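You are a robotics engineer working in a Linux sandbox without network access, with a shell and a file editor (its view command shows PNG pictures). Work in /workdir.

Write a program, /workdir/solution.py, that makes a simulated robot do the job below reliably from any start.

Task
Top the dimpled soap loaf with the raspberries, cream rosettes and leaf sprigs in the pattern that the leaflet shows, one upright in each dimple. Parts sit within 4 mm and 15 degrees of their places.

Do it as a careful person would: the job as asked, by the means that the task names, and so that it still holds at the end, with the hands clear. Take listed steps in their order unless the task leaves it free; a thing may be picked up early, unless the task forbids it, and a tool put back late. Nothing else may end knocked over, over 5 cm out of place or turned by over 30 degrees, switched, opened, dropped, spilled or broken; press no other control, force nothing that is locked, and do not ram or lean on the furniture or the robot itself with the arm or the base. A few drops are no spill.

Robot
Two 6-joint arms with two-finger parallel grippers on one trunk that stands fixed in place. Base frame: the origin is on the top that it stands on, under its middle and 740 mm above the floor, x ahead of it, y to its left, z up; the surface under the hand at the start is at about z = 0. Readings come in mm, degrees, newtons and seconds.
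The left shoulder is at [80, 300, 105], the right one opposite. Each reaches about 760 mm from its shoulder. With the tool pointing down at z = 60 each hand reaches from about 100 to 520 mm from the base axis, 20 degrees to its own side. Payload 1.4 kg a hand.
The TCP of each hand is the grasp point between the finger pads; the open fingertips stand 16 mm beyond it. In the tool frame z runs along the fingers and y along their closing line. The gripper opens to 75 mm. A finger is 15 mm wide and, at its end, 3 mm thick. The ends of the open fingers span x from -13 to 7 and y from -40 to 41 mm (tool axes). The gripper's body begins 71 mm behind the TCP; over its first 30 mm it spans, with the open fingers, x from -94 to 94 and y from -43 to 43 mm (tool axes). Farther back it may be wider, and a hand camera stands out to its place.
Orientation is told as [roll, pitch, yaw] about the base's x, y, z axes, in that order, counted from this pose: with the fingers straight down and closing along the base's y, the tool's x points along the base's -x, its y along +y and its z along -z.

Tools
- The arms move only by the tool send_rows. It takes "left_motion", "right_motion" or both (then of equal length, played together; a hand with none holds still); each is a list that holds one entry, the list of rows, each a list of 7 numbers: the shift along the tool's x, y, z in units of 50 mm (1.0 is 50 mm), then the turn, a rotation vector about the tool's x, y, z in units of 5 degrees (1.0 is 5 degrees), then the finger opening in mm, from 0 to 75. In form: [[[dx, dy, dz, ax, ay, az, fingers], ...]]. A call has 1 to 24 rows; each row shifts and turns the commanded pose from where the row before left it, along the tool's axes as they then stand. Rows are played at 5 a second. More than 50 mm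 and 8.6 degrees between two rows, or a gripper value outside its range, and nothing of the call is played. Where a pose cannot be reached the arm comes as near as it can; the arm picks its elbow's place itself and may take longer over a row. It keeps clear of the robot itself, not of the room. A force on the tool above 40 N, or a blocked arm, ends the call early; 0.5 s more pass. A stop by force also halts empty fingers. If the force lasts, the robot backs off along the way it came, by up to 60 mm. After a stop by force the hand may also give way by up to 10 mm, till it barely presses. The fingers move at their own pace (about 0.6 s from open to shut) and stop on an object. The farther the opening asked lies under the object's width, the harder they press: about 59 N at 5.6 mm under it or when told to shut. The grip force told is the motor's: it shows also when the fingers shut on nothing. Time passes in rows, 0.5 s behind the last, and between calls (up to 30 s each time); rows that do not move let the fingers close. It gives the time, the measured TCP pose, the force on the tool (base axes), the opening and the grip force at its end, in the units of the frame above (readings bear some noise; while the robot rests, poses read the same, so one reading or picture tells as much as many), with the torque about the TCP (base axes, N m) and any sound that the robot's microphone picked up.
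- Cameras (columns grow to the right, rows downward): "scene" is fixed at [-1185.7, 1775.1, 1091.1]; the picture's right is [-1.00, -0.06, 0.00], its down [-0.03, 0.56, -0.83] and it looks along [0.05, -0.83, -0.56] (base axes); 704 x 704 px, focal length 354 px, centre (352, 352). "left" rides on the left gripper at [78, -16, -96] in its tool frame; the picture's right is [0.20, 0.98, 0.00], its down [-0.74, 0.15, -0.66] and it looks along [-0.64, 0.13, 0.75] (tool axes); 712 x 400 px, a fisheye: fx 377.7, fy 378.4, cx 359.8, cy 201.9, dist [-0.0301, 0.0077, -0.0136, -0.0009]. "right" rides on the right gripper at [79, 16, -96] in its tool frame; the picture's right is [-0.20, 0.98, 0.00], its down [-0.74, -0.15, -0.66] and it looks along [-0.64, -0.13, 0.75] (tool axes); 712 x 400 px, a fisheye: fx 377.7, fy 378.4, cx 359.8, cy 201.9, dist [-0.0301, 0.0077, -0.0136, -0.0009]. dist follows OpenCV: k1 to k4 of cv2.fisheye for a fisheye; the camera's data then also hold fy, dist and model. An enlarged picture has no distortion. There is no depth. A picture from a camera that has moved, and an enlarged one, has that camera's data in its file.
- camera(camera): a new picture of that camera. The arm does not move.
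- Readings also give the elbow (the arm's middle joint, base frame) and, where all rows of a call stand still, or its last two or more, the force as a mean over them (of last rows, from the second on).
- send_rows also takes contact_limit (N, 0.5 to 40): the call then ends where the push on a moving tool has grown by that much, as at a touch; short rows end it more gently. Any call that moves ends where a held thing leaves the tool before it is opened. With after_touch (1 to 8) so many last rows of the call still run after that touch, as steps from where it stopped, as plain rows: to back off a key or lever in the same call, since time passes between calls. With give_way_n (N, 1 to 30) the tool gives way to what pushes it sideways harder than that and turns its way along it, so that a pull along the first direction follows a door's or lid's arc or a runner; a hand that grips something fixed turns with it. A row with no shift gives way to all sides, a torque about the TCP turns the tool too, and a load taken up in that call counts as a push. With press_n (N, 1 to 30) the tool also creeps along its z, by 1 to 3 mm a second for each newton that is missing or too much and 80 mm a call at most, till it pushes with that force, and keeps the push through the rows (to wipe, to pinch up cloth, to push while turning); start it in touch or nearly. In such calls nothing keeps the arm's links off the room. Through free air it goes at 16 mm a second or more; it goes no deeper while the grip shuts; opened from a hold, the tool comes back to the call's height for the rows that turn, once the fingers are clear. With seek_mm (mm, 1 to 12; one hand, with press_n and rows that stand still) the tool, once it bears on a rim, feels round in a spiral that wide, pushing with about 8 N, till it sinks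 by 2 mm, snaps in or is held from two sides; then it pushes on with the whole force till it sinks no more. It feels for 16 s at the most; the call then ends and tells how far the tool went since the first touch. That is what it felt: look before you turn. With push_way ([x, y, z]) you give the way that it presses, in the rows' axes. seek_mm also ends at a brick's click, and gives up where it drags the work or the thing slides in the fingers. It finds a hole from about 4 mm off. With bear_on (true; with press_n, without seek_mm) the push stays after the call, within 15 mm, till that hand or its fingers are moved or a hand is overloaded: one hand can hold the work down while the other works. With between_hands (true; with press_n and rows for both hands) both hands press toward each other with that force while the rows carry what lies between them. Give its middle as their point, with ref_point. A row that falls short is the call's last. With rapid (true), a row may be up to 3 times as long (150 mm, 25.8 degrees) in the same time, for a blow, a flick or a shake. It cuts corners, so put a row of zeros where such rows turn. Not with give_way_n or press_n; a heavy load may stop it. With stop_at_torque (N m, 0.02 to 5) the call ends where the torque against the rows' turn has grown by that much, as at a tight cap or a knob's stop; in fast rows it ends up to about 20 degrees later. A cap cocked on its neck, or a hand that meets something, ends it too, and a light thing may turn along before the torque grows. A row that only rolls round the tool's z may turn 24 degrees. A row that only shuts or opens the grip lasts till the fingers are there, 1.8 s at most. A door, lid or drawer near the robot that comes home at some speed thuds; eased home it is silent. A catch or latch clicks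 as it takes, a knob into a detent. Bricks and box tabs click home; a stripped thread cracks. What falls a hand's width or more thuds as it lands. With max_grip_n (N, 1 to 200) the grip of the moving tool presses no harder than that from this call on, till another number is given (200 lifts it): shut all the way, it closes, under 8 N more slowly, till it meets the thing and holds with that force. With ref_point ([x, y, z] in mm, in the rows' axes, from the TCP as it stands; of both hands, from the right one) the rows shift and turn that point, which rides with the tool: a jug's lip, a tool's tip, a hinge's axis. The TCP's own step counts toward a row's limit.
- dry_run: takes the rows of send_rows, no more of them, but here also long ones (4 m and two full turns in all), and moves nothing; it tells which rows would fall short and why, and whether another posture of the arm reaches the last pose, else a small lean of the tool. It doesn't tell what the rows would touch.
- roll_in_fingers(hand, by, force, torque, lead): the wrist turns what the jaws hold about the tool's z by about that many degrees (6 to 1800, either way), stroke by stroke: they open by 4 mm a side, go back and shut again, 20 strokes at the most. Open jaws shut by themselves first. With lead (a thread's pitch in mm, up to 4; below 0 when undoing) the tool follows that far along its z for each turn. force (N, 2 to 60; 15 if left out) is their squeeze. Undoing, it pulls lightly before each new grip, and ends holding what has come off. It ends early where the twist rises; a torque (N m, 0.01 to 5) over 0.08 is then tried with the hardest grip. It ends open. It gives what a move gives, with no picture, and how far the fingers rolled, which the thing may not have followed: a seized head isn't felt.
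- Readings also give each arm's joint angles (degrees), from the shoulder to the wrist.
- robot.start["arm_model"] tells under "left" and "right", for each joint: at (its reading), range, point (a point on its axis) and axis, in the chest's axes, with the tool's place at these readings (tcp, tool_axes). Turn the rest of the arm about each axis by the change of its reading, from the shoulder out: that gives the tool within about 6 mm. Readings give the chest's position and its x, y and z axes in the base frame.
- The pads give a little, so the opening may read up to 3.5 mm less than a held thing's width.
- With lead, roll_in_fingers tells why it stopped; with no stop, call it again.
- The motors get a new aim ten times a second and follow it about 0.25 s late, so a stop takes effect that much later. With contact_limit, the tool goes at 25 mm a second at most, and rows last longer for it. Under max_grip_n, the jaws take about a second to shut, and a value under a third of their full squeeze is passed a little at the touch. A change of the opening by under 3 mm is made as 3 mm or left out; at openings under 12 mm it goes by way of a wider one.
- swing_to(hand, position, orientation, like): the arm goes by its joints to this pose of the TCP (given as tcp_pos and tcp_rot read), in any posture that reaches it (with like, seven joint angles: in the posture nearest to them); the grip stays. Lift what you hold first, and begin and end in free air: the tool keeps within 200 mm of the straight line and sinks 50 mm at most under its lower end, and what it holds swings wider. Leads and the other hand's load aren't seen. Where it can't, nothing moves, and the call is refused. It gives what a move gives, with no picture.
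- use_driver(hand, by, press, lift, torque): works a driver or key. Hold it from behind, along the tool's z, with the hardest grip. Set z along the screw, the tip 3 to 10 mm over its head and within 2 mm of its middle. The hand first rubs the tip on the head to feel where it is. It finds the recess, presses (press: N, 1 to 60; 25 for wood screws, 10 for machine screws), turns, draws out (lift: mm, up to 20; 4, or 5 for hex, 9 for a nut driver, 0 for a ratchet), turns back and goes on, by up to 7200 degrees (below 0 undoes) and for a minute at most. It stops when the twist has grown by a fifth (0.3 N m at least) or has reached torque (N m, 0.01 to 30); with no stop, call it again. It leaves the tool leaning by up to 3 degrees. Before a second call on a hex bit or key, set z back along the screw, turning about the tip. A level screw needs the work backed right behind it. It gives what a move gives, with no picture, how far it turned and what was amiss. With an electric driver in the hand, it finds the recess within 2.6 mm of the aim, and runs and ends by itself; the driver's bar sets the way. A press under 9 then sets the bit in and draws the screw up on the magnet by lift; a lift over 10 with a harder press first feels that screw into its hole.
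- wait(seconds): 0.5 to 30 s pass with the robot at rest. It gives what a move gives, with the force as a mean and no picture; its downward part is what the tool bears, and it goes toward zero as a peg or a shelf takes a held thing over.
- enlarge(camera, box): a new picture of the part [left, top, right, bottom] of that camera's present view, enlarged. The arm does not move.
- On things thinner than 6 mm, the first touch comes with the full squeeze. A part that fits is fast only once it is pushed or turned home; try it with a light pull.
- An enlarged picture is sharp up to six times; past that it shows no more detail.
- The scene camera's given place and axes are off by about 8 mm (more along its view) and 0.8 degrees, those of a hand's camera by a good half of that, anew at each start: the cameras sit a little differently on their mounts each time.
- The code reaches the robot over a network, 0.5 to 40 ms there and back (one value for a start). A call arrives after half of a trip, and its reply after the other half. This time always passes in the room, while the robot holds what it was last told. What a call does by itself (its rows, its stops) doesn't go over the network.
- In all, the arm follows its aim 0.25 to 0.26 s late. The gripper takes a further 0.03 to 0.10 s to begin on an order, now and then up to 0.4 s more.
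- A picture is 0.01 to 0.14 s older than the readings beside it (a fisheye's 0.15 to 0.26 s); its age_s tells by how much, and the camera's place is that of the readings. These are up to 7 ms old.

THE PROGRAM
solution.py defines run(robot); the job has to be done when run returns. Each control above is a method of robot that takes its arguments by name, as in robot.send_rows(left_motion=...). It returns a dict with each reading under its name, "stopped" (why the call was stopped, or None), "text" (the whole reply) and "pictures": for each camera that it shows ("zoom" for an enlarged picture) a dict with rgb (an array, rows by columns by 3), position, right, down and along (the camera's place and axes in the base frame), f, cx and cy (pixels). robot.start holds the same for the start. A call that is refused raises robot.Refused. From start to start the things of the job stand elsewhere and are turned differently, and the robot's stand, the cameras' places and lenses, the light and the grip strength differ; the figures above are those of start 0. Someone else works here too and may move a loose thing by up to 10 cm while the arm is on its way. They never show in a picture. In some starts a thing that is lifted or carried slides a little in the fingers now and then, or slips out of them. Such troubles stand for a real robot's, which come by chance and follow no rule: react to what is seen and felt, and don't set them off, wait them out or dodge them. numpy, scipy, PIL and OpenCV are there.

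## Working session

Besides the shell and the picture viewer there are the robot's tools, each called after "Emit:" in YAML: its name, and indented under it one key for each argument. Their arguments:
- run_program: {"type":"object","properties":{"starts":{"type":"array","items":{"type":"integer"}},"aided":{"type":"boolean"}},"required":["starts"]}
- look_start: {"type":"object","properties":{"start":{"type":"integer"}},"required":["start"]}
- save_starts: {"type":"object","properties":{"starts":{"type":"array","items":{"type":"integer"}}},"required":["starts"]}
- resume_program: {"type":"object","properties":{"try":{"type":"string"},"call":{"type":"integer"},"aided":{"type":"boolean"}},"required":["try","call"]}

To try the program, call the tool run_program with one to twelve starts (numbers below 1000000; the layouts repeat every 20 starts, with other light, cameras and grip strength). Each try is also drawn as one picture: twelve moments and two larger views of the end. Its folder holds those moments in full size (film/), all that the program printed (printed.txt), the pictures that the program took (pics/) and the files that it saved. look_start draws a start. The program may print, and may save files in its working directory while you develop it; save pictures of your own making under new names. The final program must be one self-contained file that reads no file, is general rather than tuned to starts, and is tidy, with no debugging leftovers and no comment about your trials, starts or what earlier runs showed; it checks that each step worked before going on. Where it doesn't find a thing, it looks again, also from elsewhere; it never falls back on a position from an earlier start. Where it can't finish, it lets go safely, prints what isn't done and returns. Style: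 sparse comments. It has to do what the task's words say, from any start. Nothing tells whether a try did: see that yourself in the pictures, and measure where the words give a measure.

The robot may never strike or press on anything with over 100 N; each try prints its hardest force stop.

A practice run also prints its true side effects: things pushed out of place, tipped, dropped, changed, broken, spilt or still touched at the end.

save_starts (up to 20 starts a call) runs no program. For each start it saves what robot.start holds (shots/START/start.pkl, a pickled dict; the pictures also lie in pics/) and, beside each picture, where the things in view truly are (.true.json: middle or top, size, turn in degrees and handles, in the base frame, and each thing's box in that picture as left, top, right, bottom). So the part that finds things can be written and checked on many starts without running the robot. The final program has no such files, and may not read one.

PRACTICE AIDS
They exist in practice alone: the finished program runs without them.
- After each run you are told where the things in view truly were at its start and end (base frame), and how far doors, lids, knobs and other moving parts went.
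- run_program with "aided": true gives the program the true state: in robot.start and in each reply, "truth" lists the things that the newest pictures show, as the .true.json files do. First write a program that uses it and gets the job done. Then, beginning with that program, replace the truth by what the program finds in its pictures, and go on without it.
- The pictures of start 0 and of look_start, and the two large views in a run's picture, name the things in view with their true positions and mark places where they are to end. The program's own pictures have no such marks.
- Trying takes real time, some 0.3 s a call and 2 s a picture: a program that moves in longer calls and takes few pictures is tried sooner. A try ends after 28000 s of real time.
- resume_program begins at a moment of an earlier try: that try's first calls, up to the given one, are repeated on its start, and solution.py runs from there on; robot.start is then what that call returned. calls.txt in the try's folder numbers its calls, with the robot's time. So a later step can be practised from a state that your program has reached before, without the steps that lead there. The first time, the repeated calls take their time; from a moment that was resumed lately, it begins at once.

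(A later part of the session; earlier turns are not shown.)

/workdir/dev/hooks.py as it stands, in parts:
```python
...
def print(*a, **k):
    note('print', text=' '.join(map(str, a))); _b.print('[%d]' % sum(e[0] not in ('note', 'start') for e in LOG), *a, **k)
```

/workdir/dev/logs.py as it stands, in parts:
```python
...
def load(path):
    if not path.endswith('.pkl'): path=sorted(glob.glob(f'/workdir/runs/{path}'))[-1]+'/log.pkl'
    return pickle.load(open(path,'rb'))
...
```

```bash
cd /workdir/dev; cat p7_job.py
```

```text
# ---------------------------------------------------------------- getting about

CARRY_Z = 120
OPEN, WIDE = 29, 75


class Mover:
    def __init__(self, robot):
        self.hands = [Hand(robot, side) for side in ("left", "right")]
        self.scene = Scene(self.hands)
        random = np.random.default_rng(0).uniform((-90, -35, 30, -20, -65, -112), (90, 50, 130, 98, 65, 112), (12000, 6)) * DEG
        self.postures = {}
        for hand in self.hands:
            T = hand.chain.fk(random)
            useful = (T[:, 2, 3] > 130) & (T[:, 0, 3] > 100) & (np.abs(T[:, 1, 3]) < 470) & (T[:, 2, 2] < -0.3)
            self.postures[hand] = random[useful & (hand.chain.slack(random) > 7)]

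    def margin(self, hand):
        return 6 if hand.sightings > 4 else 20

    def above(self, hand, T):
        """The pose straight above, as near carrying height as the arm gets."""
        poses = np.array([raised(T, dz) for dz in np.arange(max(CARRY_Z - T[2, 3], 0), -0.1, -6)])
        return poses[np.argmax(hand.slack(hand.angles_for(poses)) > 1)]

    def rise(self, hand):
        """The way up to carrying height, as a list that is empty if the hand is there."""
        T = self.above(hand, hand.pose)
        return [T] if T[2, 3] > hand.pose[2, 3] + 4 and hand.slack(hand.angles_for(T)) > 0 else []

    def route(self, hand, goal, detours=120):
        """Clear waypoints from where the hand is to these joint angles, or None."""
        def clear(a, b):
            gaps = self.scene.gap(hand, np.linspace(a, b, 24))
            return gaps.min() >= min(self.margin(hand), gaps[0] - 1, gaps[-1] - 1)

        rise = self.rise(hand)
        start = hand.angles_for(rise[0]) if rise else hand.angles
        if clear(start, goal):
            return rise + [goal]
        arches = (start + goal) / 2 + np.outer([4, 8, 14, 22], (0, -DEG, 0, 0, 0, 0))
        vias = self.postures[hand]
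        vias = np.r_[arches, vias[np.argsort(norm(vias - start) + norm(vias - goal))[:detours]]]
        for via in vias[(self.scene.gap(hand, vias) > self.margin(hand)) & (hand.slack(vias) > 2)]:
            if clear(start, via) and clear(via, goal):
                return rise + [via, goal]
        return None

    def travel(self, hand, goal):
        way = self.route(hand, hand.angles_for(goal))
        if way is None:
            raise Mishap(f"the {hand.side} hand finds no clear way")
        hand.move(*way)

    def home(self, hand):
        return grasp_pose(hand.chain.base + (150, 100 * hand.sign, 145), 25 * DEG * hand.sign, 14 * DEG)

    def park(self, hand):
        if np.abs(hand.angles - hand.angles_for(self.home(hand))).max() > 8 * DEG:
            self.travel(hand, self.home(hand))

    def employ(self, hand):
        for other in self.hands:
            if other is not hand:
                self.park(other)


# ---------------------------------------------------------------- looking

class Watcher(Mover):
    def __init__(self, robot):
        super().__init__(robot)
        self.calibration = Calibration(self.hands)
        self.visits = {hand: np.zeros(len(self.postures[hand])) for hand in self.hands}
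        self.glimpse = None

    def draw_back(self, hand):
        p = hand.pose[:3, 3]
        hand.move(grasp_pose((min(p[0] - 60, 290), p[1], max(p[2], 135)), 0, 12 * DEG), hand.angles_for(self.home(hand)))

    def get_ready(self, hand):
        """Measures where the camera sits behind its fingers, and its colour cast."""
        for attempt in range(4):
            hand.move(hand.angles_for(grasp_pose(hand.chain.base + (190, 0, 145), (25 * attempt - 30) * DEG * hand.sign, 12 * DEG)))
            pictures = []
            for opening in (18, 45, WIDE):
                hand.grip(opening)
                pictures.append(hand.look())
            fit = fit_fingers(pictures)
            if fit.share() > 0.65:
                hand.camera.mount = inv(fit.T) @ hand.camera.mount
                hand.camera.cast += white_balance(pictures[-1])
                hand.ready = True
                return self.park(hand)
        raise Mishap(f"the {hand.side} camera doesn't make out its fingers")

    def quality(self, camera, free, eyes, spots, face=UP, distance=320):
        """How well each spot is seen from each of these camera poses, from 0 to 1."""
        V = spots - eyes[:, None, :3, 3]
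        seen = np.minimum(sample(free, camera.project(V @ eyes[:, :3, :3])) / 25, 1)
        steep = np.clip((-unit(V) @ face - 0.45) / 0.4, 0, 1)
        near = np.clip(2 - norm(V) / distance, 0, 1)
        if not self.scene.loaf.lost and spots[0, 2] < 40:
            for z in (45, RIM_Z):
                crossing = spots + V * ((z - spots[:, 2]) / np.minimum(V[..., 2], -1))[..., None]
                seen *= box_gap(apply(inv(self.scene.loaf.T), crossing), OUTER, 100) > 10
        return seen * steep * near

    def sight(self, hand, picture, landmark):
        """Whether the picture shows the landmark where it was or where it has been moved to."""
        scene, before, add = self.scene, landmark.T, partial(self.calibration.add, hand, picture, landmark)
        robot, tall = scene.robot_bodies(hand), scene.tall_bodies()
        screens = robot if landmark is scene.loaf else robot + tall
        riders = [p for p in scene.parts() if landmark.under(p.middle) and p.on_loaf == (landmark is scene.loaf)]

        def fit_at(guess, known):
            bodies = [apply(guess @ inv(before), part.body()) for part in riders]
            return landmark.fit(picture, picture.free(screens + bodies), guess, known)

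        def fits():
            if not landmark.lost and hand.sightings > 3:
                spots = apply(before, grid(*np.outer(landmark.half, np.linspace(-1, 1, 7)), [landmark.top]))
                if np.mean(self.quality(hand.camera, picture.free(screens), picture.eye[None], spots) > 0.1) < 0.2:
                    return
                yield fit_at(before, True), False
            for guess in landmark.guesses(picture, picture.free(screens + tall[:not scene.card.lost])):
                fit = fit_at(landmark.nearest_turn(guess), False)
                if before is not None:
                    yield fit, False
                yield fit, True

        if not any(fit is not None and add(fit.T, fit.information, new) for fit, new in fits()):
            return False
        for part in riders:
            part.T = landmark.T @ inv(before) @ part.T
        return True

    def look(self, hand):
        """A picture that knows which landmarks it shows; the nearest of them sets the hand's pose."""
        picture, scene = hand.look(), self.scene
        landmarks = [scene.loaf] + scene.trays * (hand.sightings > 3)
        landmarks.sort(key=lambda m: -np.inf if m.lost else -box_gap(apply(inv(m.T), picture.hand[:3, 3]), m.half, m.top))
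        picture.shows = [landmark for landmark in landmarks if self.sight(hand, picture, landmark)]
        if scene.card.lost and hand.sightings > 2:
            stand, scene.pattern, glimpse = read_leaflet(picture)
            self.glimpse = self.glimpse if glimpse is None else glimpse
            if stand is not None:
                self.calibration.add(hand, picture, scene.card, stand, np.zeros((6, 6)), True)
        return picture

    def survey(self, spots, wanted, distance=320, face=UP, hands=None, variety=0.5):
        """Takes the picture that shows most of the wanted spots, and lowers the wish for those."""
        choices = []
        for hand in hands or [h for h in self.hands if h.held is None]:
            free = cv2.distanceTransform(1 - hand.camera.blind(WIDE), cv2.DIST_L2, 3)
            eyes = hand.chain.fk(self.postures[hand]) @ hand.camera.mount
            merit = self.quality(hand.camera, free, eyes, spots, face, distance) @ wanted
            merit *= variety ** self.visits[hand] * (1 - 0.04 * norm(self.postures[hand] - hand.angles))
            choices += [(merit[i], hand, i) for i in np.argsort(-merit)[:600]]
        for _, hand, i in sorted(choices, key=lambda choice: -choice[0]):
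            goal = self.postures[hand][i]
            if self.scene.gap(hand, goal, WIDE) > self.margin(hand) + 5 and hand.slack(goal) > 3:
                self.employ(hand)
                hand.opening = hand.opening if self.rise(hand) else WIDE
                way = self.route(hand, goal, 25)
                if way:
                    break
        else:
            raise Mishap("there is no place to look from")
        self.visits[hand] += np.exp(-norm(self.postures[hand] - goal) ** 2 / 0.6)
        hand.move(*way)
        if hand.opening != WIDE:
            hand.grip(WIDE)
        picture = self.look(hand)
        wanted *= 1 - 0.85 * self.quality(hand.camera, picture.free(), picture.eye[None], spots, face, distance)[0]
        return hand, picture

    def table_spots(self, z):
        """Places all over the table, with a weight that is highest ahead of the robot."""
        spots = grid(np.arange(60, 661, 50), np.arange(-525, 526, 50), [z])
        return spots, np.exp(-((spots[:, 0] - 270) / 280) ** 2 - (spots[:, 1] / 600) ** 2)

    def find_loaf(self):
        spots, wanted = self.table_spots(SOAP_Z)
        wanted *= np.exp(-(spots[:, 1] / 250) ** 2)
        for _ in range(12):
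            if not self.scene.loaf.lost:
                return
            self.survey(spots, wanted, 380)
        raise Mishap("the loaf is not to be seen")

    def calibrate(self, hand):
        """Looks at the loaf from all sorts of postures."""
        for k in range(16):
            if hand.sightings >= 8:
                return
            spots = apply(self.scene.loaf.T, grid((-160, -80, 0, 80, 160), (-45, 45), [SOAP_Z]))
            self.survey(spots, np.ones(len(spots)), (300, 190)[k % 2], hands=[hand], variety=0.25)
        raise Mishap(f"the {hand.side} camera doesn't make out the loaf")

    def find_leaflet(self):
        spots = grid((450, 550), np.arange(-400, 401, 50), (100, 200))
        wanted = np.ones(len(spots))
        for k in range(14):
            if not self.scene.card.lost:
                return
            if self.glimpse is None or k % 3 == 2:
                self.survey(spots, wanted, 450, unit(np.array([-2, 0, 1])))
            else:
                ahead = unit(self.glimpse * (1, 1, 0))
                across = np.outer(np.arange(-200, 201, 50), np.cross(UP, ahead))
                field = np.concatenate([self.glimpse + across + k * (0.5 * ahead + UP) for k in (-55, 0, 55)])
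                self.survey(field, np.ones(len(field)), 400, unit(UP - 2 * ahead))
        raise Mishap("the leaflet can't be read")

    def locate(self, picture, part, screens=(), spread=STANDING):
        """The part's pose near where it is thought to be, or None."""
        eye = picture.eye[:3, 3]
        nearer = [p.body() for p in self.scene.parts() if 15 < norm(p.middle - part.middle) < 70 and norm(p.middle - eye) < norm(part.middle - eye)]
        fit = fit_part(picture, picture.free([*screens, *nearer]), part.kind, part.T, spread)
        return fit.T if fit is not None and fit.share(least=35 if screens else 15) > 0.55 else None

    def note_parts(self, hand, picture):
        """Brings the list of parts on the trays and the table up to date."""
        scene = self.scene
        screens = scene.tall_bodies() + scene.robot_bodies(hand)
        free = picture.free(screens)
        for part in [p for p in scene.loose if not p.on_loaf]:
            seen = self.quality(hand.camera, free, picture.eye[None], part.middle[None])[0, 0] > 0.6
            if seen and kind_at(picture, free, part.T) != part.kind:
                scene.loose.remove(part)
        for kind, T in spot_parts(picture, free, TRAY_Z):
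            T = self.locate(picture, Part(kind, raised(T, scene.floor(T[:3, 3]) - TRAY_Z)), screens)
            if T is not None and scene.fixed_gap(T[:3, 3] + 20 * UP) > 5:
                same = [p for p in scene.loose if norm(p.T[:3, 3] - T[:3, 3]) < 17]
                if same:
                    same[0].kind, same[0].T = kind, T
                else:
                    scene.loose.append(Part(kind, T))

    def missing(self):
        """The kinds of which fewer parts are known than the pattern needs."""
        known = [part.kind for part in self.scene.parts()] + [hand.held.kind for hand in self.hands if hand.held]
        return [kind for kind in range(3) if known.count(kind) < self.scene.pattern.count(kind)]

    def find_parts(self, looks):
        spots, wanted = self.table_spots(12)
        for _ in range(looks):
            if self.missing():
                self.note_parts(*self.survey(spots, wanted))


# ---------------------------------------------------------------- the job

GRASP_Z = 6.5
TILTS = np.array([-20, -10, 0, 10, 20, 28]) * DEG
TURNS = np.arange(-110, 111, 10) * DEG
NO_WAY = -50


def grip_with(tilt):
    """A part's pose in a hand that holds it at this tilt."""
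    return inv(grasp_pose((GRASP_Z + 5.8 * abs(np.sin(tilt))) * UP, 0, tilt))


class Job(Watcher):
    def __init__(self, robot):
        super().__init__(robot)
        self.failed = []

    def site(self, goal):
        """A goal is a dimple's number or a pose on the table."""
        return self.scene.seat(goal) if isinstance(goal, int) else goal

    def hold(self, hand, T, grip):
        """The merit and the pose of the best way to have a part at T when it sits at grip in the hand."""
        out = T[:2, 3] - hand.chain.base[:2]
        heading = np.arctan2(*(-inv(grip)[1::-1, 0]))
        G = shift(*T[:3, 3]) @ turn(2, np.arctan2(out[1], out[0]) + TURNS - heading) @ inv(grip)
        angles = hand.angles_for(np.array([raised(G, dz) for dz in (0, 12, 40, max(45, 90 - T[2, 3]))]))
        slack = hand.slack(angles[:3]).min(0)
        if not np.any(slack > 2):
            return 2 * NO_WAY, None
        G, angles, turns, slack = G[slack > 2], angles[:, slack > 2], TURNS[slack > 2], slack[slack > 2]
        low = ~(hand.slack(angles[3]) > 1)
        angles[3, low] = angles[2, low]
        middle = apply(T, 10 * UP)
        room = self.scene.gap(hand, angles, OPEN, middle, fine=True).min(0)
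        eyes = (raised(G, 20) @ hand.camera.mount)[:, :3, 3]
        sight = T[:3, 3] + np.arange(15, 130, 8)[:, None, None] * unit(eyes - T[:3, 3])
        view = np.minimum(self.scene.part_gap(sight, middle), self.scene.fixed_gap(sight + 6 * UP)).min(0)
        merit = np.minimum(room, 4) - 1.2 * np.abs(turns) + 0.2 * np.minimum(view, 8) + 0.3 * np.minimum(slack, 8) - 2 * low
        for F in self.failed:
            merit -= 3 * ((norm((G - F)[:, :3, 3]) < 12) & (norm((G - F)[:, :3, 1]) < 0.5))
        merit[room < 0] = 2 * NO_WAY
        return merit.max(), G[merit.argmax()]

    def plan(self, parts, goal):
        """The best way to take one of the parts to a goal with one hand: hand, part and grasp, or None."""
        ways = []
        for hand, tilt in product(self.hands, TILTS):
            merit = self.hold(hand, self.site(goal), grip_with(tilt))[0] - 0.1 * abs(tilt / DEG - 2)
            if merit > NO_WAY:
                ways.append((merit, hand, grip_with(tilt)))
        best = NO_WAY, None
        for k, part in enumerate(parts):
            for merit, hand, grip in ways:
                if merit + 8 - k > best[0]:
                    taking, grasp = self.hold(hand, part.T, grip)
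                    best = max(best, (merit + taking - k, (hand, part, grasp)), key=lambda way: way[0])
        return best[1]

    def vacant(self, but=None):
        scene = self.scene
        others = [p.middle for p in scene.parts() if p is not but]
        return [i for i in range(len(DIMPLES)) if all(norm(scene.seat(i)[:3, 3] + 10 * UP - p) > 23 for p in others)]

    def clearings(self, near):
        """Free places on the table, those near a point first."""
        scene = self.scene
        spots = grid(np.arange(130, 451, 40), np.arange(-420, 421, 40), [25])
        free = (scene.fixed_gap(spots, 60) > 55) & (scene.part_gap(spots - 15 * UP) > 40)
        for tray in scene.trays:
            free &= tray.lost or box_gap(apply(inv(tray.T), spots), tray.half, 99) > 25
        return [shift(x, y, 0) for x, y, _ in sorted(spots[free], key=lambda spot: norm(spot - near))]

    def choose(self):
        """The next hand, part, grasp and goal; a dimple beyond a hand's reach is served by way of another place."""
        scene = self.scene
        for part in scene.loose:
            if part.on_loaf:
                goals = [i for i in self.vacant(part) if scene.pattern[i] == part.kind]
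                for goal in sorted(goals, key=lambda i: norm(scene.seat(i)[:3, 3] - part.middle)) + self.clearings(part.middle)[:8]:
                    if way := self.plan([part], goal):
                        return *way, goal
        for kind in (RASPBERRY, ROSETTE, LEAF):
            parts = sorted((p for p in scene.loose if p.kind == kind), key=lambda p: min(norm(p.middle - h.chain.base) for h in self.hands))
            goals = [i for i in self.vacant() if scene.pattern[i] == kind]
            for goal in sorted(goals, key=lambda i: -norm(scene.seat(i)[:3, 3] - parts[-1].middle)) if parts else ():
                if way := self.plan(parts, goal):
                    return *way, goal
                vias = sorted(self.vacant(), key=lambda i: abs(scene.seat(i)[1, 3]))[:3] + self.clearings((200, 0, 0))[:6]
                for via in vias:
                    if self.plan([Part(kind, self.site(via))], goal) and (way := self.plan(parts, via)):
                        return *way, via
        raise Mishap("no part can be brought to its dimple")

    def pick(self, hand, part, grasp):
        scene, name, planned = self.scene, NAMES[part.kind], part.middle
        self.employ(hand)
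        hand.opening = OPEN if not self.rise(hand) else hand.opening
        self.failed.append(grasp)
        self.travel(hand, self.above(hand, grasp))
        if hand.opening != OPEN:
            hand.grip(OPEN)
        for height, allowed in ((36, 8), (24, 4)):
            picture = self.look(hand)
            self.note_parts(hand, picture)
            T = self.locate(picture, part)
            if T is not None:
                part.T = T
            if part not in scene.loose or norm(part.middle - planned) > 12 or (T is None and height < 36):
                scene.loose = [p for p in scene.loose if p is not part or T is not None]
                raise Mishap(f"a {name} is not where it was")
            G = shift(*(part.middle - planned)) @ grasp
            if scene.gap(hand, hand.angles_for(np.array([G, raised(G, 20)])), OPEN, part.middle, fine=True).min() < -1.5:
                raise Mishap(f"there is no room round a {name}")
            hand.reach(raised(G, height), allowed / 3, 3, 3)
        hand.reach(G, 1.3, 1.0, 3)
        hand.grip(0)
        if not 12 < hand.width < 25:
            raise Mishap(f"the fingers missed a {name}")
        self.failed.pop()
        scene.loose.remove(part)
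        hand.held = Part(part.kind, inv(hand.pose) @ part.T)
        hand.held.T[1, 3] = 0
        self.measure_grip(hand, part.T[2, 3])
        hand.move(raised(hand.pose, 28), pace=15)

    def measure_grip(self, hand, floor):
        """Sees where the part sits between the fingers while it still stands on its floor."""
        picture = self.look(hand)
        T = hand.pose @ hand.held.T
        standing = shift(*T[:2, 3], floor) @ turn(2, stand_of(hand.pose)[2])
        T = self.locate(picture, Part(hand.held.kind, standing), spread=(1.0, 0.2, *STANDING[2:]))
        hand.held.T = inv(hand.pose) @ (standing if T is None else T)

    def check_grip(self, hand, picture):
        held = hand.held
        if hand.width < 10:
            raise Mishap(f"a {NAMES[held.kind]} slipped out")
        return fit_part(picture, picture.free(), held.kind, picture.hand @ held.T, (1.5, 0.3, 1.5, *STANDING[3:]))

    def carry(self, hand, goal):
        """Brings the held part over its goal, or else over another free place. Returns that and the part's turn there."""
        scene = self.scene
        for _ in range(5):
            self.find_loaf()
            vacant = self.vacant()
            others = sorted(vacant, key=lambda i: scene.pattern[i] != hand.held.kind) + self.clearings(hand.pose[:3, 3])
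            for goal in [goal] * (goal is not None) + others:
                merit, G = self.hold(hand, self.site(goal), hand.held.T)
                if merit > NO_WAY:
                    break
            else:
                raise Mishap(f"there is no place for a {NAMES[hand.held.kind]}")
            stand, turned = scene.loaf.stand, inv(self.site(goal)) @ G @ hand.held.T
            self.employ(hand)
            self.travel(hand, self.above(hand, G))
            picture = self.look(hand)
            self.check_grip(hand, picture)
            scene.loaf.lost = isinstance(goal, int) and scene.loaf not in picture.shows
            if not scene.loaf.lost and scene.loaf.stand == stand:
                return goal, turned
        raise Mishap("the loaf can't be made out from above the dimple")

    def lower(self, hand, G):
        """Sets the held part down; False if it meets something on the way."""
        hand.reach(raised(G, DIMPLE_DEPTH + 2), 0.7, 1.3, 6)
        for depth in (0.3, 1.5):
            hand.move(raised(G, -depth), pace=8, learn=0)
            if hand.pose[2, 3] < G[2, 3] + 1 + depth / 2:
                return True
        return False

    def place(self, hand, goal):
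        scene, kind = self.scene, hand.held.kind
        goal, turned = self.carry(hand, goal)
        hand.reach(raised(self.site(goal) @ turned @ inv(hand.held.T), 11), 1.5, 2, 2)
        self.check_grip(hand, self.look(hand))
        G = self.site(goal) @ turned @ inv(hand.held.T)
        for ahead in (0, 2.2, -2.2, 0) if isinstance(goal, int) else (0,):
            if self.lower(hand, shift(*unit(G[:3, 0] * (1, 1, 0)) * ahead) @ G):
                break
        hand.grip(hand.width + 7)
        hand.held = None
        part = Part(kind, self.site(goal))
        if isinstance(goal, int) and scene.pattern[goal] == kind:
            scene.topped.add(goal)
        else:
            scene.loose.append(part)
        hand.move(raised(hand.pose, 32), pace=15)
        picture = self.look(hand)
        if kind_at(picture, picture.free(), self.site(goal)) != kind:
            print("the part isn't seen in its place")

    def inspect(self):
        spots = apply(self.scene.loaf.T, DIMPLES)
        wanted = np.ones(len(spots))
        for k in range(10):
            self.survey(spots, wanted, 170, variety=0.4)

    def recover(self):
        for hand in self.hands:
            if hand.width < 12 or (hand.held is None and hand.opening < OPEN):
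                hand.held = None
                hand.grip(OPEN)

    def advance(self):
        """Does the next thing that is needed; False once there is none."""
        scene = self.scene
        self.recover()
        for hand in self.hands:
            if hand.held is not None:
                self.place(hand, None)
        for hand in self.hands:
            if not hand.ready:
                self.get_ready(hand)
        self.find_loaf()
        for hand in self.hands:
            self.calibrate(hand)
        self.find_leaflet()
        if len(scene.topped) == len(DIMPLES):
            return self.inspect()
        self.find_parts(8)
        hand, part, grasp, goal = self.choose()
        self.pick(hand, part, grasp)
        self.place(hand, goal)
        return True

    def work(self):
        for hand in self.hands:
            self.draw_back(hand)
        mishaps = 0
        for _ in range(70):
            try:
                if not self.advance():
                    break
                mishaps = 0
            except Mishap as mishap:
                print(mishap)
                mishaps += 1
                if mishaps > 5:
                    break
        for hand in self.hands:
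            self.park(hand)


def run(robot):
    Job(robot).work()
```

```bash
cd /workdir/dev; cat hooks.py rec.py d1.py lib.py pv.py logs.py; ls ../runs | tail -30; ls ../runs/012_start9 | head -20; df -h /workdir | tail -1
```

```text
# ---- development only: what the job saw and did
import builtins as _b
REC = [None]
def _wrap(owner, name, after):
    old = owner[name] if isinstance(owner, dict) else getattr(owner, name)
    def new(*a, **k):
        r = old(*a, **k); after(r, *a, **k); return r
    if isinstance(owner, dict): owner[name] = new
    else: setattr(owner, name, new)
def _enter(owner, name, before):
    old = getattr(owner, name)
    def new(*a, **k):
        before(*a, **k); return old(*a, **k)
    setattr(owner, name, new)
def _stack():
    import sys; f = sys._getframe(); out = []
    while f:
        n = f.f_code.co_name
        if n not in ('new', '_stack', '<lambda>', 'run', 'work', '<module>') and n[0] != '_' and f.f_globals is globals(): out.append(n)
        f = f.f_back
    return '<'.join(out)
JOB = [None]
def _scene():
    s = JOB[0].scene
    return dict(loaf=s.loaf.T, card=s.card.T, trays=[t.T for t in s.trays], topped={i: s.pattern[i] for i in s.topped}, pattern=s.pattern, loose=[(p.kind, p.T) for p in s.loose], stands=len(JOB[0].calibration.stands))
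def _looked(p, hand):
    p.index = len(LOG) - 1
    note('look', side=hand.side, pose=p.hand, q=hand.q, play=hand.play, w=hand.width, mount=hand.camera.mount, cast=hand.camera.cast.copy(), errors=hand.errors,
         held=None if hand.held is None else (hand.held.kind, hand.held.T), scene=_scene(), where=_stack(), others=[(h.side, h.angles) for h in JOB[0].hands])
def _name(m):
    s = JOB[0].scene
    return 'loaf' if m is s.loaf else 'card' if m is s.card else 'tray%d' % s.trays.index(m)
def _added(ok, c, h, p, m, T, info, new=False):
    note('add', ok=ok, name=_name(m), new=new, misfit=c.misfit, T=m.T, fit=T, info=info, hand=p.hand, model=h.chain.fk(h.angles) @ twist(h.errors[3]), sighting=c.sightings[-1][1:] if ok else None)
    if new and ok and len(c.stands) > len(c.landmarks): print('new stand', _name(m), stand_of(m.T).round(1))
_enter(Job, 'work', lambda j: JOB.__setitem__(0, j))
_wrap(Hand, 'look', _looked)
_wrap(Calibration, 'add', _added)
_wrap(Watcher, 'look', lambda p, j, h: note('looked', hand=p.hand, shows=[_name(m) for m in p.shows], scene=_scene()))
_wrap(Hand, 'move', lambda r, h, *g, **k: note('move', side=h.side, goal=g[-1], pose=h.pose, q=h.q, cmd=h.command, bias=h.bias.copy(), where=_stack()))
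_wrap(Hand, 'grip', lambda r, h, w: note('grip', side=h.side, to=w, w=h.width, pose=h.pose, where=_stack()))
_wrap(globals(), 'fit_part', lambda r, p, free, kind, guess, *a, **k: 'note_parts' in _stack() or note('part', pic=p.index, kind=kind, guess=guess, eye=p.eye, T=r and r.T, share=r and r.share(), n=r and len(r.found), where=_stack()))
_enter(Job, 'pick', lambda j, h, part, g: note('pick', side=h.side, kind=part.kind, T=part.T, grasp=g))
_enter(Job, 'place', lambda j, h, d, *a: note('place', side=h.side, kind=h.held.kind, dimple=d, grip=h.held.T))
_wrap(Job, 'carry', lambda r, j, h, g: note('carried', goal=r[0], site=j.site(r[0])))
_wrap(Job, 'lower', lambda r, j, h, G, *a: note('lowered', ok=r, G=G, pose=h.pose, held=h.held.T))
def print(*a, **k):
    note('print', text=' '.join(map(str, a))); _b.print('[%d]' % sum(e[0] not in ('note', 'start') for e in LOG), *a, **k)


# ---- development only: records every call
import pickle as _pk, time as _time, traceback as _tb
LOG = []
def note(tag, **kw): LOG.append(('note', tag, kw))
class Recorder:
    def __init__(s, robot):
        s._r = robot; s.start = robot.start; s.Refused = robot.Refused; s.n = 0; s.truth = robot.start.get('truth')
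        LOG.append(('start', {}, s._pack(robot.start)))
    def _pack(s, r):
        d = {k: v for k, v in r.items() if k != 'pictures'}; d['pictures'] = {}
        for c, p in r.get('pictures', {}).items():
            p = dict(p); p['png'] = cv2.imencode('.png', p.pop('rgb'), [cv2.IMWRITE_PNG_COMPRESSION, 1])[1].tobytes(); d['pictures'][c] = p
        return d
    def __getattr__(s, name):
        def call(**kw):
            r = getattr(s._r, name)(**kw); s.n += 1
            if r.get('truth'): s.truth = r['truth']
            LOG.append((name, kw, s._pack(r)))
            return r
        return call
_run = run
def run(robot):
    t0 = _time.time()
    try: _run(Recorder(robot))
    except Exception: _tb.print_exc(file=__import__('sys').stdout)
    finally:
        _pk.dump(LOG, open('log.pkl', 'wb')); print('real %.0f s, cpu %.0f s, %d entries' % (_time.time() - t0, _time.process_time(), len(LOG)))
"""one line per pick/place"""
import sys; from logs import *
np.set_printoptions(precision=1,suppress=True,linewidth=220,floatmode='fixed',sign=' ')
from data import build
S=build('p1_geom.py','p2_camera.py','p3_track.py')
def f(v): return '-' if v is None else '('+' '.join('%4.1f'%x for x in np.ravel(v))+')'
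def events(path):
    L=load(path+'/log.pkl'); n=0; big={}; out=[]; cur=None; truth=[]
    for t,kw,r in L:
        if t in('camera','start'):
            for x in r.get('truth') or []:
                if x['size'][0]>60: big.setdefault(x['name'],x)
    for i,(t,kw,r) in enumerate(L):
        if t not in('note','start'): n+=1
        if t in('camera','start'):
            truth=r.get('truth') or []
            for x in truth:
                if x['size'][0]>60: big[x['name']]=x
        if t=='send_rows': last=r
        if t!='note': continue
        if kw=='pick': cur=dict(n=n,side=r['side'],kind=r['kind'],grasp=r['grasp'],low=[],msg=[],inh=[],chk=[]); out.append(cur)
        if cur is None: continue
        if kw=='grip' and r['to']==0: cur.update(w=r['w'],force=last[r['side']+'_gripper_force'],gp=r['pose'])
        if kw=='look': look=r
        if kw=='looked':
            H=r['hand']; sc=r['scene']; ax=S.unit(-H[:3,0]*(1,1,0)); A=np.array([ax,np.cross(S.UP,ax),S.UP])
            name,E=('dimpled soap loaf',sc['loaf']) if H[2,3]>65 else min(zip(('raspberry tray','rosette tray'),sc['trays']),key=lambda v:1e9 if v[1] is None else S.norm(v[1][:3,3]-H[:3,3]))
            if E is None or name not in big: continue
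            x=big[name]; yaw=S.stand_of(E)[2]; step=np.pi/2 if 'berry' in name else np.pi if 'loaf' in name else np.pi/2
            ty=x['yaw']*S.DEG; ty+=step*np.round((yaw-ty)/step)
            W=E@S.inv(S.flat((*x['centre'][:2],ty)))
            parts=[(S.apply(W,y['centre']),y) for y in truth if y['size'][0]<40]
            if not parts: continue
            if look['held'] is not None:
                c,y=min(parts,key=lambda p:S.norm(p[0]-H[:3,3])); est=S.apply(H@look['held'][1],S.UP*y['size'][2]/2)
                if S.norm(c-H[:3,3])<20: cur['inh'].append((look['where'].split('<')[1][:5],A@(c-est),y['tilt'],A@(c-H[:3,3]),look['w']))
            elif 'site' in cur and look['where'].startswith('look<place'):
                c,y=min(parts,key=lambda p:S.norm(p[0]-cur['site'][:3,3]))
                cur['end']=(A@(c-cur['site'][:3,3]))[:2],y['centre'][2],y['tilt']
        if kw=='carried': cur.update(site=r['site'],goal=r['goal'] if isinstance(r['goal'],int) else -1)
        if kw=='lowered':
            H=r['G']; ax=S.unit(-H[:3,0]*(1,1,0)); A=np.array([ax,np.cross(S.UP,ax),S.UP]); cur['low'].append((r['ok'],A@(r['pose']-H)[:3,3]))
        if kw=='part' and 'check_grip' in r['where']: cur['chk'].append(None if r['T'] is None else (r['T']-r['guess'])[2,3])
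        if kw=='print': cur['msg'].append('SLIP' if 'left the tool' in r['text'] else r['text'][-28:])
    return out
def tilt(G): return np.arcsin(G[2,0]*-1)/S.DEG*-1
if __name__=='__main__':
  for path in sorted(glob.glob('/workdir/runs/'+sys.argv[1])):
    print(path)
    for c in events(path):
        if len(sys.argv)>2 and not eval(sys.argv[2]): continue
        print(c['n'],c['side'][0],'RWL'[c['kind']],'t%.0f'%(np.arcsin(-c['grasp'][2,0])/S.DEG),'w',c.get('w'),c.get('force'),' '.join('%s%s/%d'%(w[0],f(e),t) for w,e,t,p,_ in c['inh'][:1]+c['inh'][1:][-1:]),c['inh'] and f(c['inh'][0][3]) or '','d',c.get('goal'),' '.join(('' if ok else 'X')+f(e) for ok,e in c['low']),'end',c.get('end') and (f(c['end'][0]),*c['end'][1:]),*c['msg'])
from logs import *
from data import build, start_pose
import copy, os
np.set_printoptions(precision=1,suppress=True,linewidth=190,floatmode='fixed',sign=' ')
def looks(S, path):
    """every picture of a run as a dict with a lazily built Picture"""
    L=load(path+'/log.pkl'); start=unpack(L[0][2]); n=0; out=[]; known={}
    cams={s:S.Camera(start['pictures'][s],start_pose(S,start,s)) for s in('left','right')}
    for i,(t,kw,r) in enumerate(L):
        if t not in('note','start'): n+=1
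        if t in('camera','start'):
            for x in r.get('truth') or []:
                if x['size'][0]>60: known[x['name']]=x
        if t=='note' and kw=='look':
            d=dict(r,n=n,i=i,reply=L[i-1][2],truth=L[i-1][2].get('truth'),known=dict(known),run=os.path.basename(path),start=start,after=[])
            def pic(d=d):
                c=copy.copy(cams[d['side']]); c.mount=d['mount']; c.cast=d['cast']
                d['rgb']=unpack(d['reply'])['pictures'][d['side']]['rgb']
                return S.Picture(c,d['rgb'],d['w'],d['pose'])
            d['pic']=pic; out.append(d)
        elif t=='note' and out: out[-1]['after'].append((kw,r))
    for d in out:
        for k,v in known.items(): d['known'].setdefault(k,v)
    return out
def runs(*pats): return [p for pat in pats for p in sorted(glob.glob('/workdir/runs/'+pat))]
def draw(rgb,pic,X,col=(0,255,255)):
    for u in pic.project(X): cv2.circle(rgb,tuple(np.round(u*16).astype(int)),8,col,-1,cv2.LINE_AA,4)
import sys; from logs import *; from view import mosaic
def pics(run):
    L=load(run); n=0; out={}
    for t,kw,r in L:
        if t not in('note','start'): n+=1
        if t in('camera','enlarge'): out[n]=r
    return out
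if __name__=='__main__':
    P=pics(sys.argv[1]); ns=[int(x) for x in sys.argv[3:]]
    ims=[list(unpack(P[n])['pictures'].values())[0]['rgb'] for n in ns]
    mode=sys.argv[2]
    if mode=='c': mosaic([im[30:260,215:505] for im in ims],min(3,len(ims)),'../pics/v.png',1.8,ns)
    elif mode=='z': mosaic([im[70:210,270:450] for im in ims],min(4,len(ims)),'../pics/v.png',2.2,ns)
    else: mosaic(ims,2,'../pics/v.png',1,ns)
import pickle, glob, cv2, numpy as np
def load(path):
    if not path.endswith('.pkl'): path=sorted(glob.glob(f'/workdir/runs/{path}'))[-1]+'/log.pkl'
    return pickle.load(open(path,'rb'))
def unpack(r):
    r=dict(r); r['pictures']={c:dict(p,rgb=cv2.imdecode(np.frombuffer(p['png'],np.uint8),1)) for c,p in r['pictures'].items()}
    return r
004_start1
004_start2
004_start7
005_start2
006_start13
006_start3
006_start5
006_start9
007_start3
007_start9
008_start3
008_start9
009_start0
009_start1
009_start13
009_start16
009_start2
009_start5
009_start7
009_start9
010_start0
010_start10
010_start15
010_start4
011_start0
011_start3
012_start2
012_start5
012_start7
012_start9
calls.txt
film
film.png
log.pkl
pics
printed.txt
solution.py
/dev/vda        252G  3.5G   78G   5% /
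```

```bash
cd /workdir/dev; python d1.py '012_start[9]' 2>&1 | cut -c1-260 | head -70
```

```text
/workdir/runs/012_start9
69 l R t20 w 17.8 3.4   d None  end None SLIP
84 l R t20 w 17.4 6.6   d None  end None SLIP
106 l R t20 w 18.1 5.3   d None  end None SLIP
131 l R t20 w 18.5 2.6   d None  end None SLIP
151 l R t20 w 17.8 6.3   d None  end None SLIP
171 l R t20 w 16.3 5.5   d None  end None SLIP
```

```bash
cd /workdir/dev; cat ../runs/012_start9/printed.txt | cut -c1-250 | head -30; sed -n 66,86p ../runs/012_start9/calls.txt | cut -c1-200; python - <<'E'
from logs import *
L=load('012_start9'); n=0
for t,kw,r in L:
    if t not in('note','start'): n+=1
    if 66<=n<=84:
        if t=='camera': print(n,'camera',[(x['name'],x['centre'],x.get('tilt')) for x in r.get('truth',[])][:3])
        elif t=='send_rows': print(n,r['left_tcp_pos'],r['left_tcp_rot'],r['left_grip_width'],r['left_gripper_force'],r['left_ft_force'],r['stopped'])
        elif t=='note' and kw=='looked': print('  shows',r['shows'],r['hand'][:3,3].round(1))
        elif t=='note' and kw=='pick': print('  pick',r['T'][:3,3].round(1),r['grasp'][:3,3].round(1))
E
```

```text
[78] the left hand was stopped: stopped in row 4 (left hand): the held thing left the tool; the commanded pose is now the measured one
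[94] the left hand was stopped: stopped in row 4 (left hand): the held thing left the tool; the commanded pose is now the measured one
[115] the left hand was stopped: stopped in row 4 (left hand): the held thing left the tool; the commanded pose is now the measured one
[140] the left hand was stopped: stopped in row 4 (left hand): the held thing left the tool; the commanded pose is now the measured one
[161] the left hand was stopped: stopped in row 4 (left hand): the held thing left the tool; the commanded pose is now the measured one
[181] the left hand was stopped: stopped in row 4 (left hand): the held thing left the tool; the commanded pose is now the measured one
[182] real 676 s, cpu 39 s, 488 entries
66 165.1 s camera
67 169.4 s send_rows
68 172.9 s send_rows
69 173.0 s camera
70 177.8 s send_rows
71 177.8 s camera
72 180.7 s send_rows
73 180.7 s camera
74 182.4 s send_rows
75 183.9 s send_rows
76 186.3 s send_rows
77 186.3 s camera
78 188.8 s send_rows
79 190.5 s send_rows
80 194.3 s send_rows
81 197.9 s send_rows
82 197.9 s camera
83 202.3 s send_rows
84 202.3 s camera
85 207.6 s send_rows
86 209.8 s send_rows
66 camera [('dimpled soap loaf', [331.0, 53.0, 44.0], 0), ('raspberry embed', [270.0, 352.0, 14.0], 0), ('raspberry embed', [371.0, 286.0, 14.0], 0)]
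  shows [] [ 233.8 -425.4  152.5]
67 [194.3, 393.4, 158.8] [-0.3, -11.5, 25.7] 75.1 0.1 [1.3, -0.1, 0.9] None
68 [343.1, 369.7, 219.7] [-23.5, 27.7, 99.5] 75.1 0.2 [-2.8, -1.9, -3.1] None
69 camera [('dimpled soap loaf', [331.0, 53.0, 44.0], 0), ('raspberry embed', [270.0, 352.0, 14.0], 0), ('raspberry embed', [371.0, 286.0, 14.0], 0)]
  shows ['tray0'] [358.4 369.  208.7]
  pick [284.5 291.    4. ] [284.5 291.   12.5]
70 [264.8, 292.7, 131.9] [0.3, -17.4, -1.7] 30.0 0.1 [1.2, -0.7, 2.9] None
71 camera [('dimpled soap loaf', [331.0, 53.0, 44.0], 0), ('raspberry embed', [270.0, 352.0, 14.0], 0), ('raspberry embed', [371.0, 286.0, 14.0], 0)]
  shows ['tray0'] [282.4 291.6 119.5]
72 [264.8, 291.4, 60.2] [0.7, -17.2, -2.2] 30.0 0.1 [0.3, 0.9, -0.2] None
73 camera [('dimpled soap loaf', [331.0, 53.0, 44.0], 0), ('raspberry embed', [270.0, 352.0, 14.0], 0), ('raspberry embed', [371.0, 286.0, 14.0], 0)]
  shows ['tray0'] [282.9 290.1  48. ]
74 [265.9, 290.5, 48.1] [0.2, -17.4, -1.6] 30.0 0.2 [-0.1, 0.6, -0.2] None
75 [264.8, 291.3, 24.2] [0.6, -17.3, -2.1] 30.0 0.0 [0.0, 0.0, 0.9] None
76 [265.1, 291.5, 24.3] [0.9, -17.4, -2.5] 17.8 3.4 [0.0, 0.9, 1.3] None
77 camera [('dimpled soap loaf', [331.0, 53.0, 44.0], 0), ('raspberry embed', [270.0, 352.0, 14.0], 0), ('raspberry embed', [371.0, 286.0, 14.0], 0)]
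  shows [] [283.7 290.1  12.2]
78 [265.9, 291.7, 46.4] [0.9, -17.5, -2.5] 0.0 29.6 [0.5, 0.5, 0.2] stopped in row 4 (left hand): the held thing left the tool; the commanded pose is now the measured one
79 [265.9, 291.6, 46.3] [0.9, -17.5, -2.5] 28.9 0.1 [-0.7, -0.5, -0.2] None
80 [196.2, 392.5, 158.7] [0.0, -11.7, 25.2] 28.9 0.1 [1.5, 0.2, -0.7] None
81 [196.3, 392.5, 158.8] [0.1, -11.7, 25.2] 28.9 0.0 [0.8, -0.1, -0.6] None
82 camera [('dimpled soap loaf', [331.0, 53.0, 44.0], 0), ('raspberry embed', [270.0, 352.0, 14.0], 0), ('raspberry embed', [371.0, 286.0, 14.0], 0)]
  shows ['tray1'] [ 389.  -211.3  225.8]
83 [196.3, 392.6, 158.9] [0.1, -11.7, 25.2] 28.9 0.0 [0.6, -0.6, -1.1] None
84 camera [('dimpled soap loaf', [331.0, 53.0, 44.0], 0), ('raspberry embed', [270.0, 352.0, 14.0], 0), ('raspberry embed', [371.0, 286.0, 14.0], 0)]
  shows ['tray0'] [303.5 204.  157. ]
  pick [286.4 288.9   4. ] [286.4 288.9  12.5]
```

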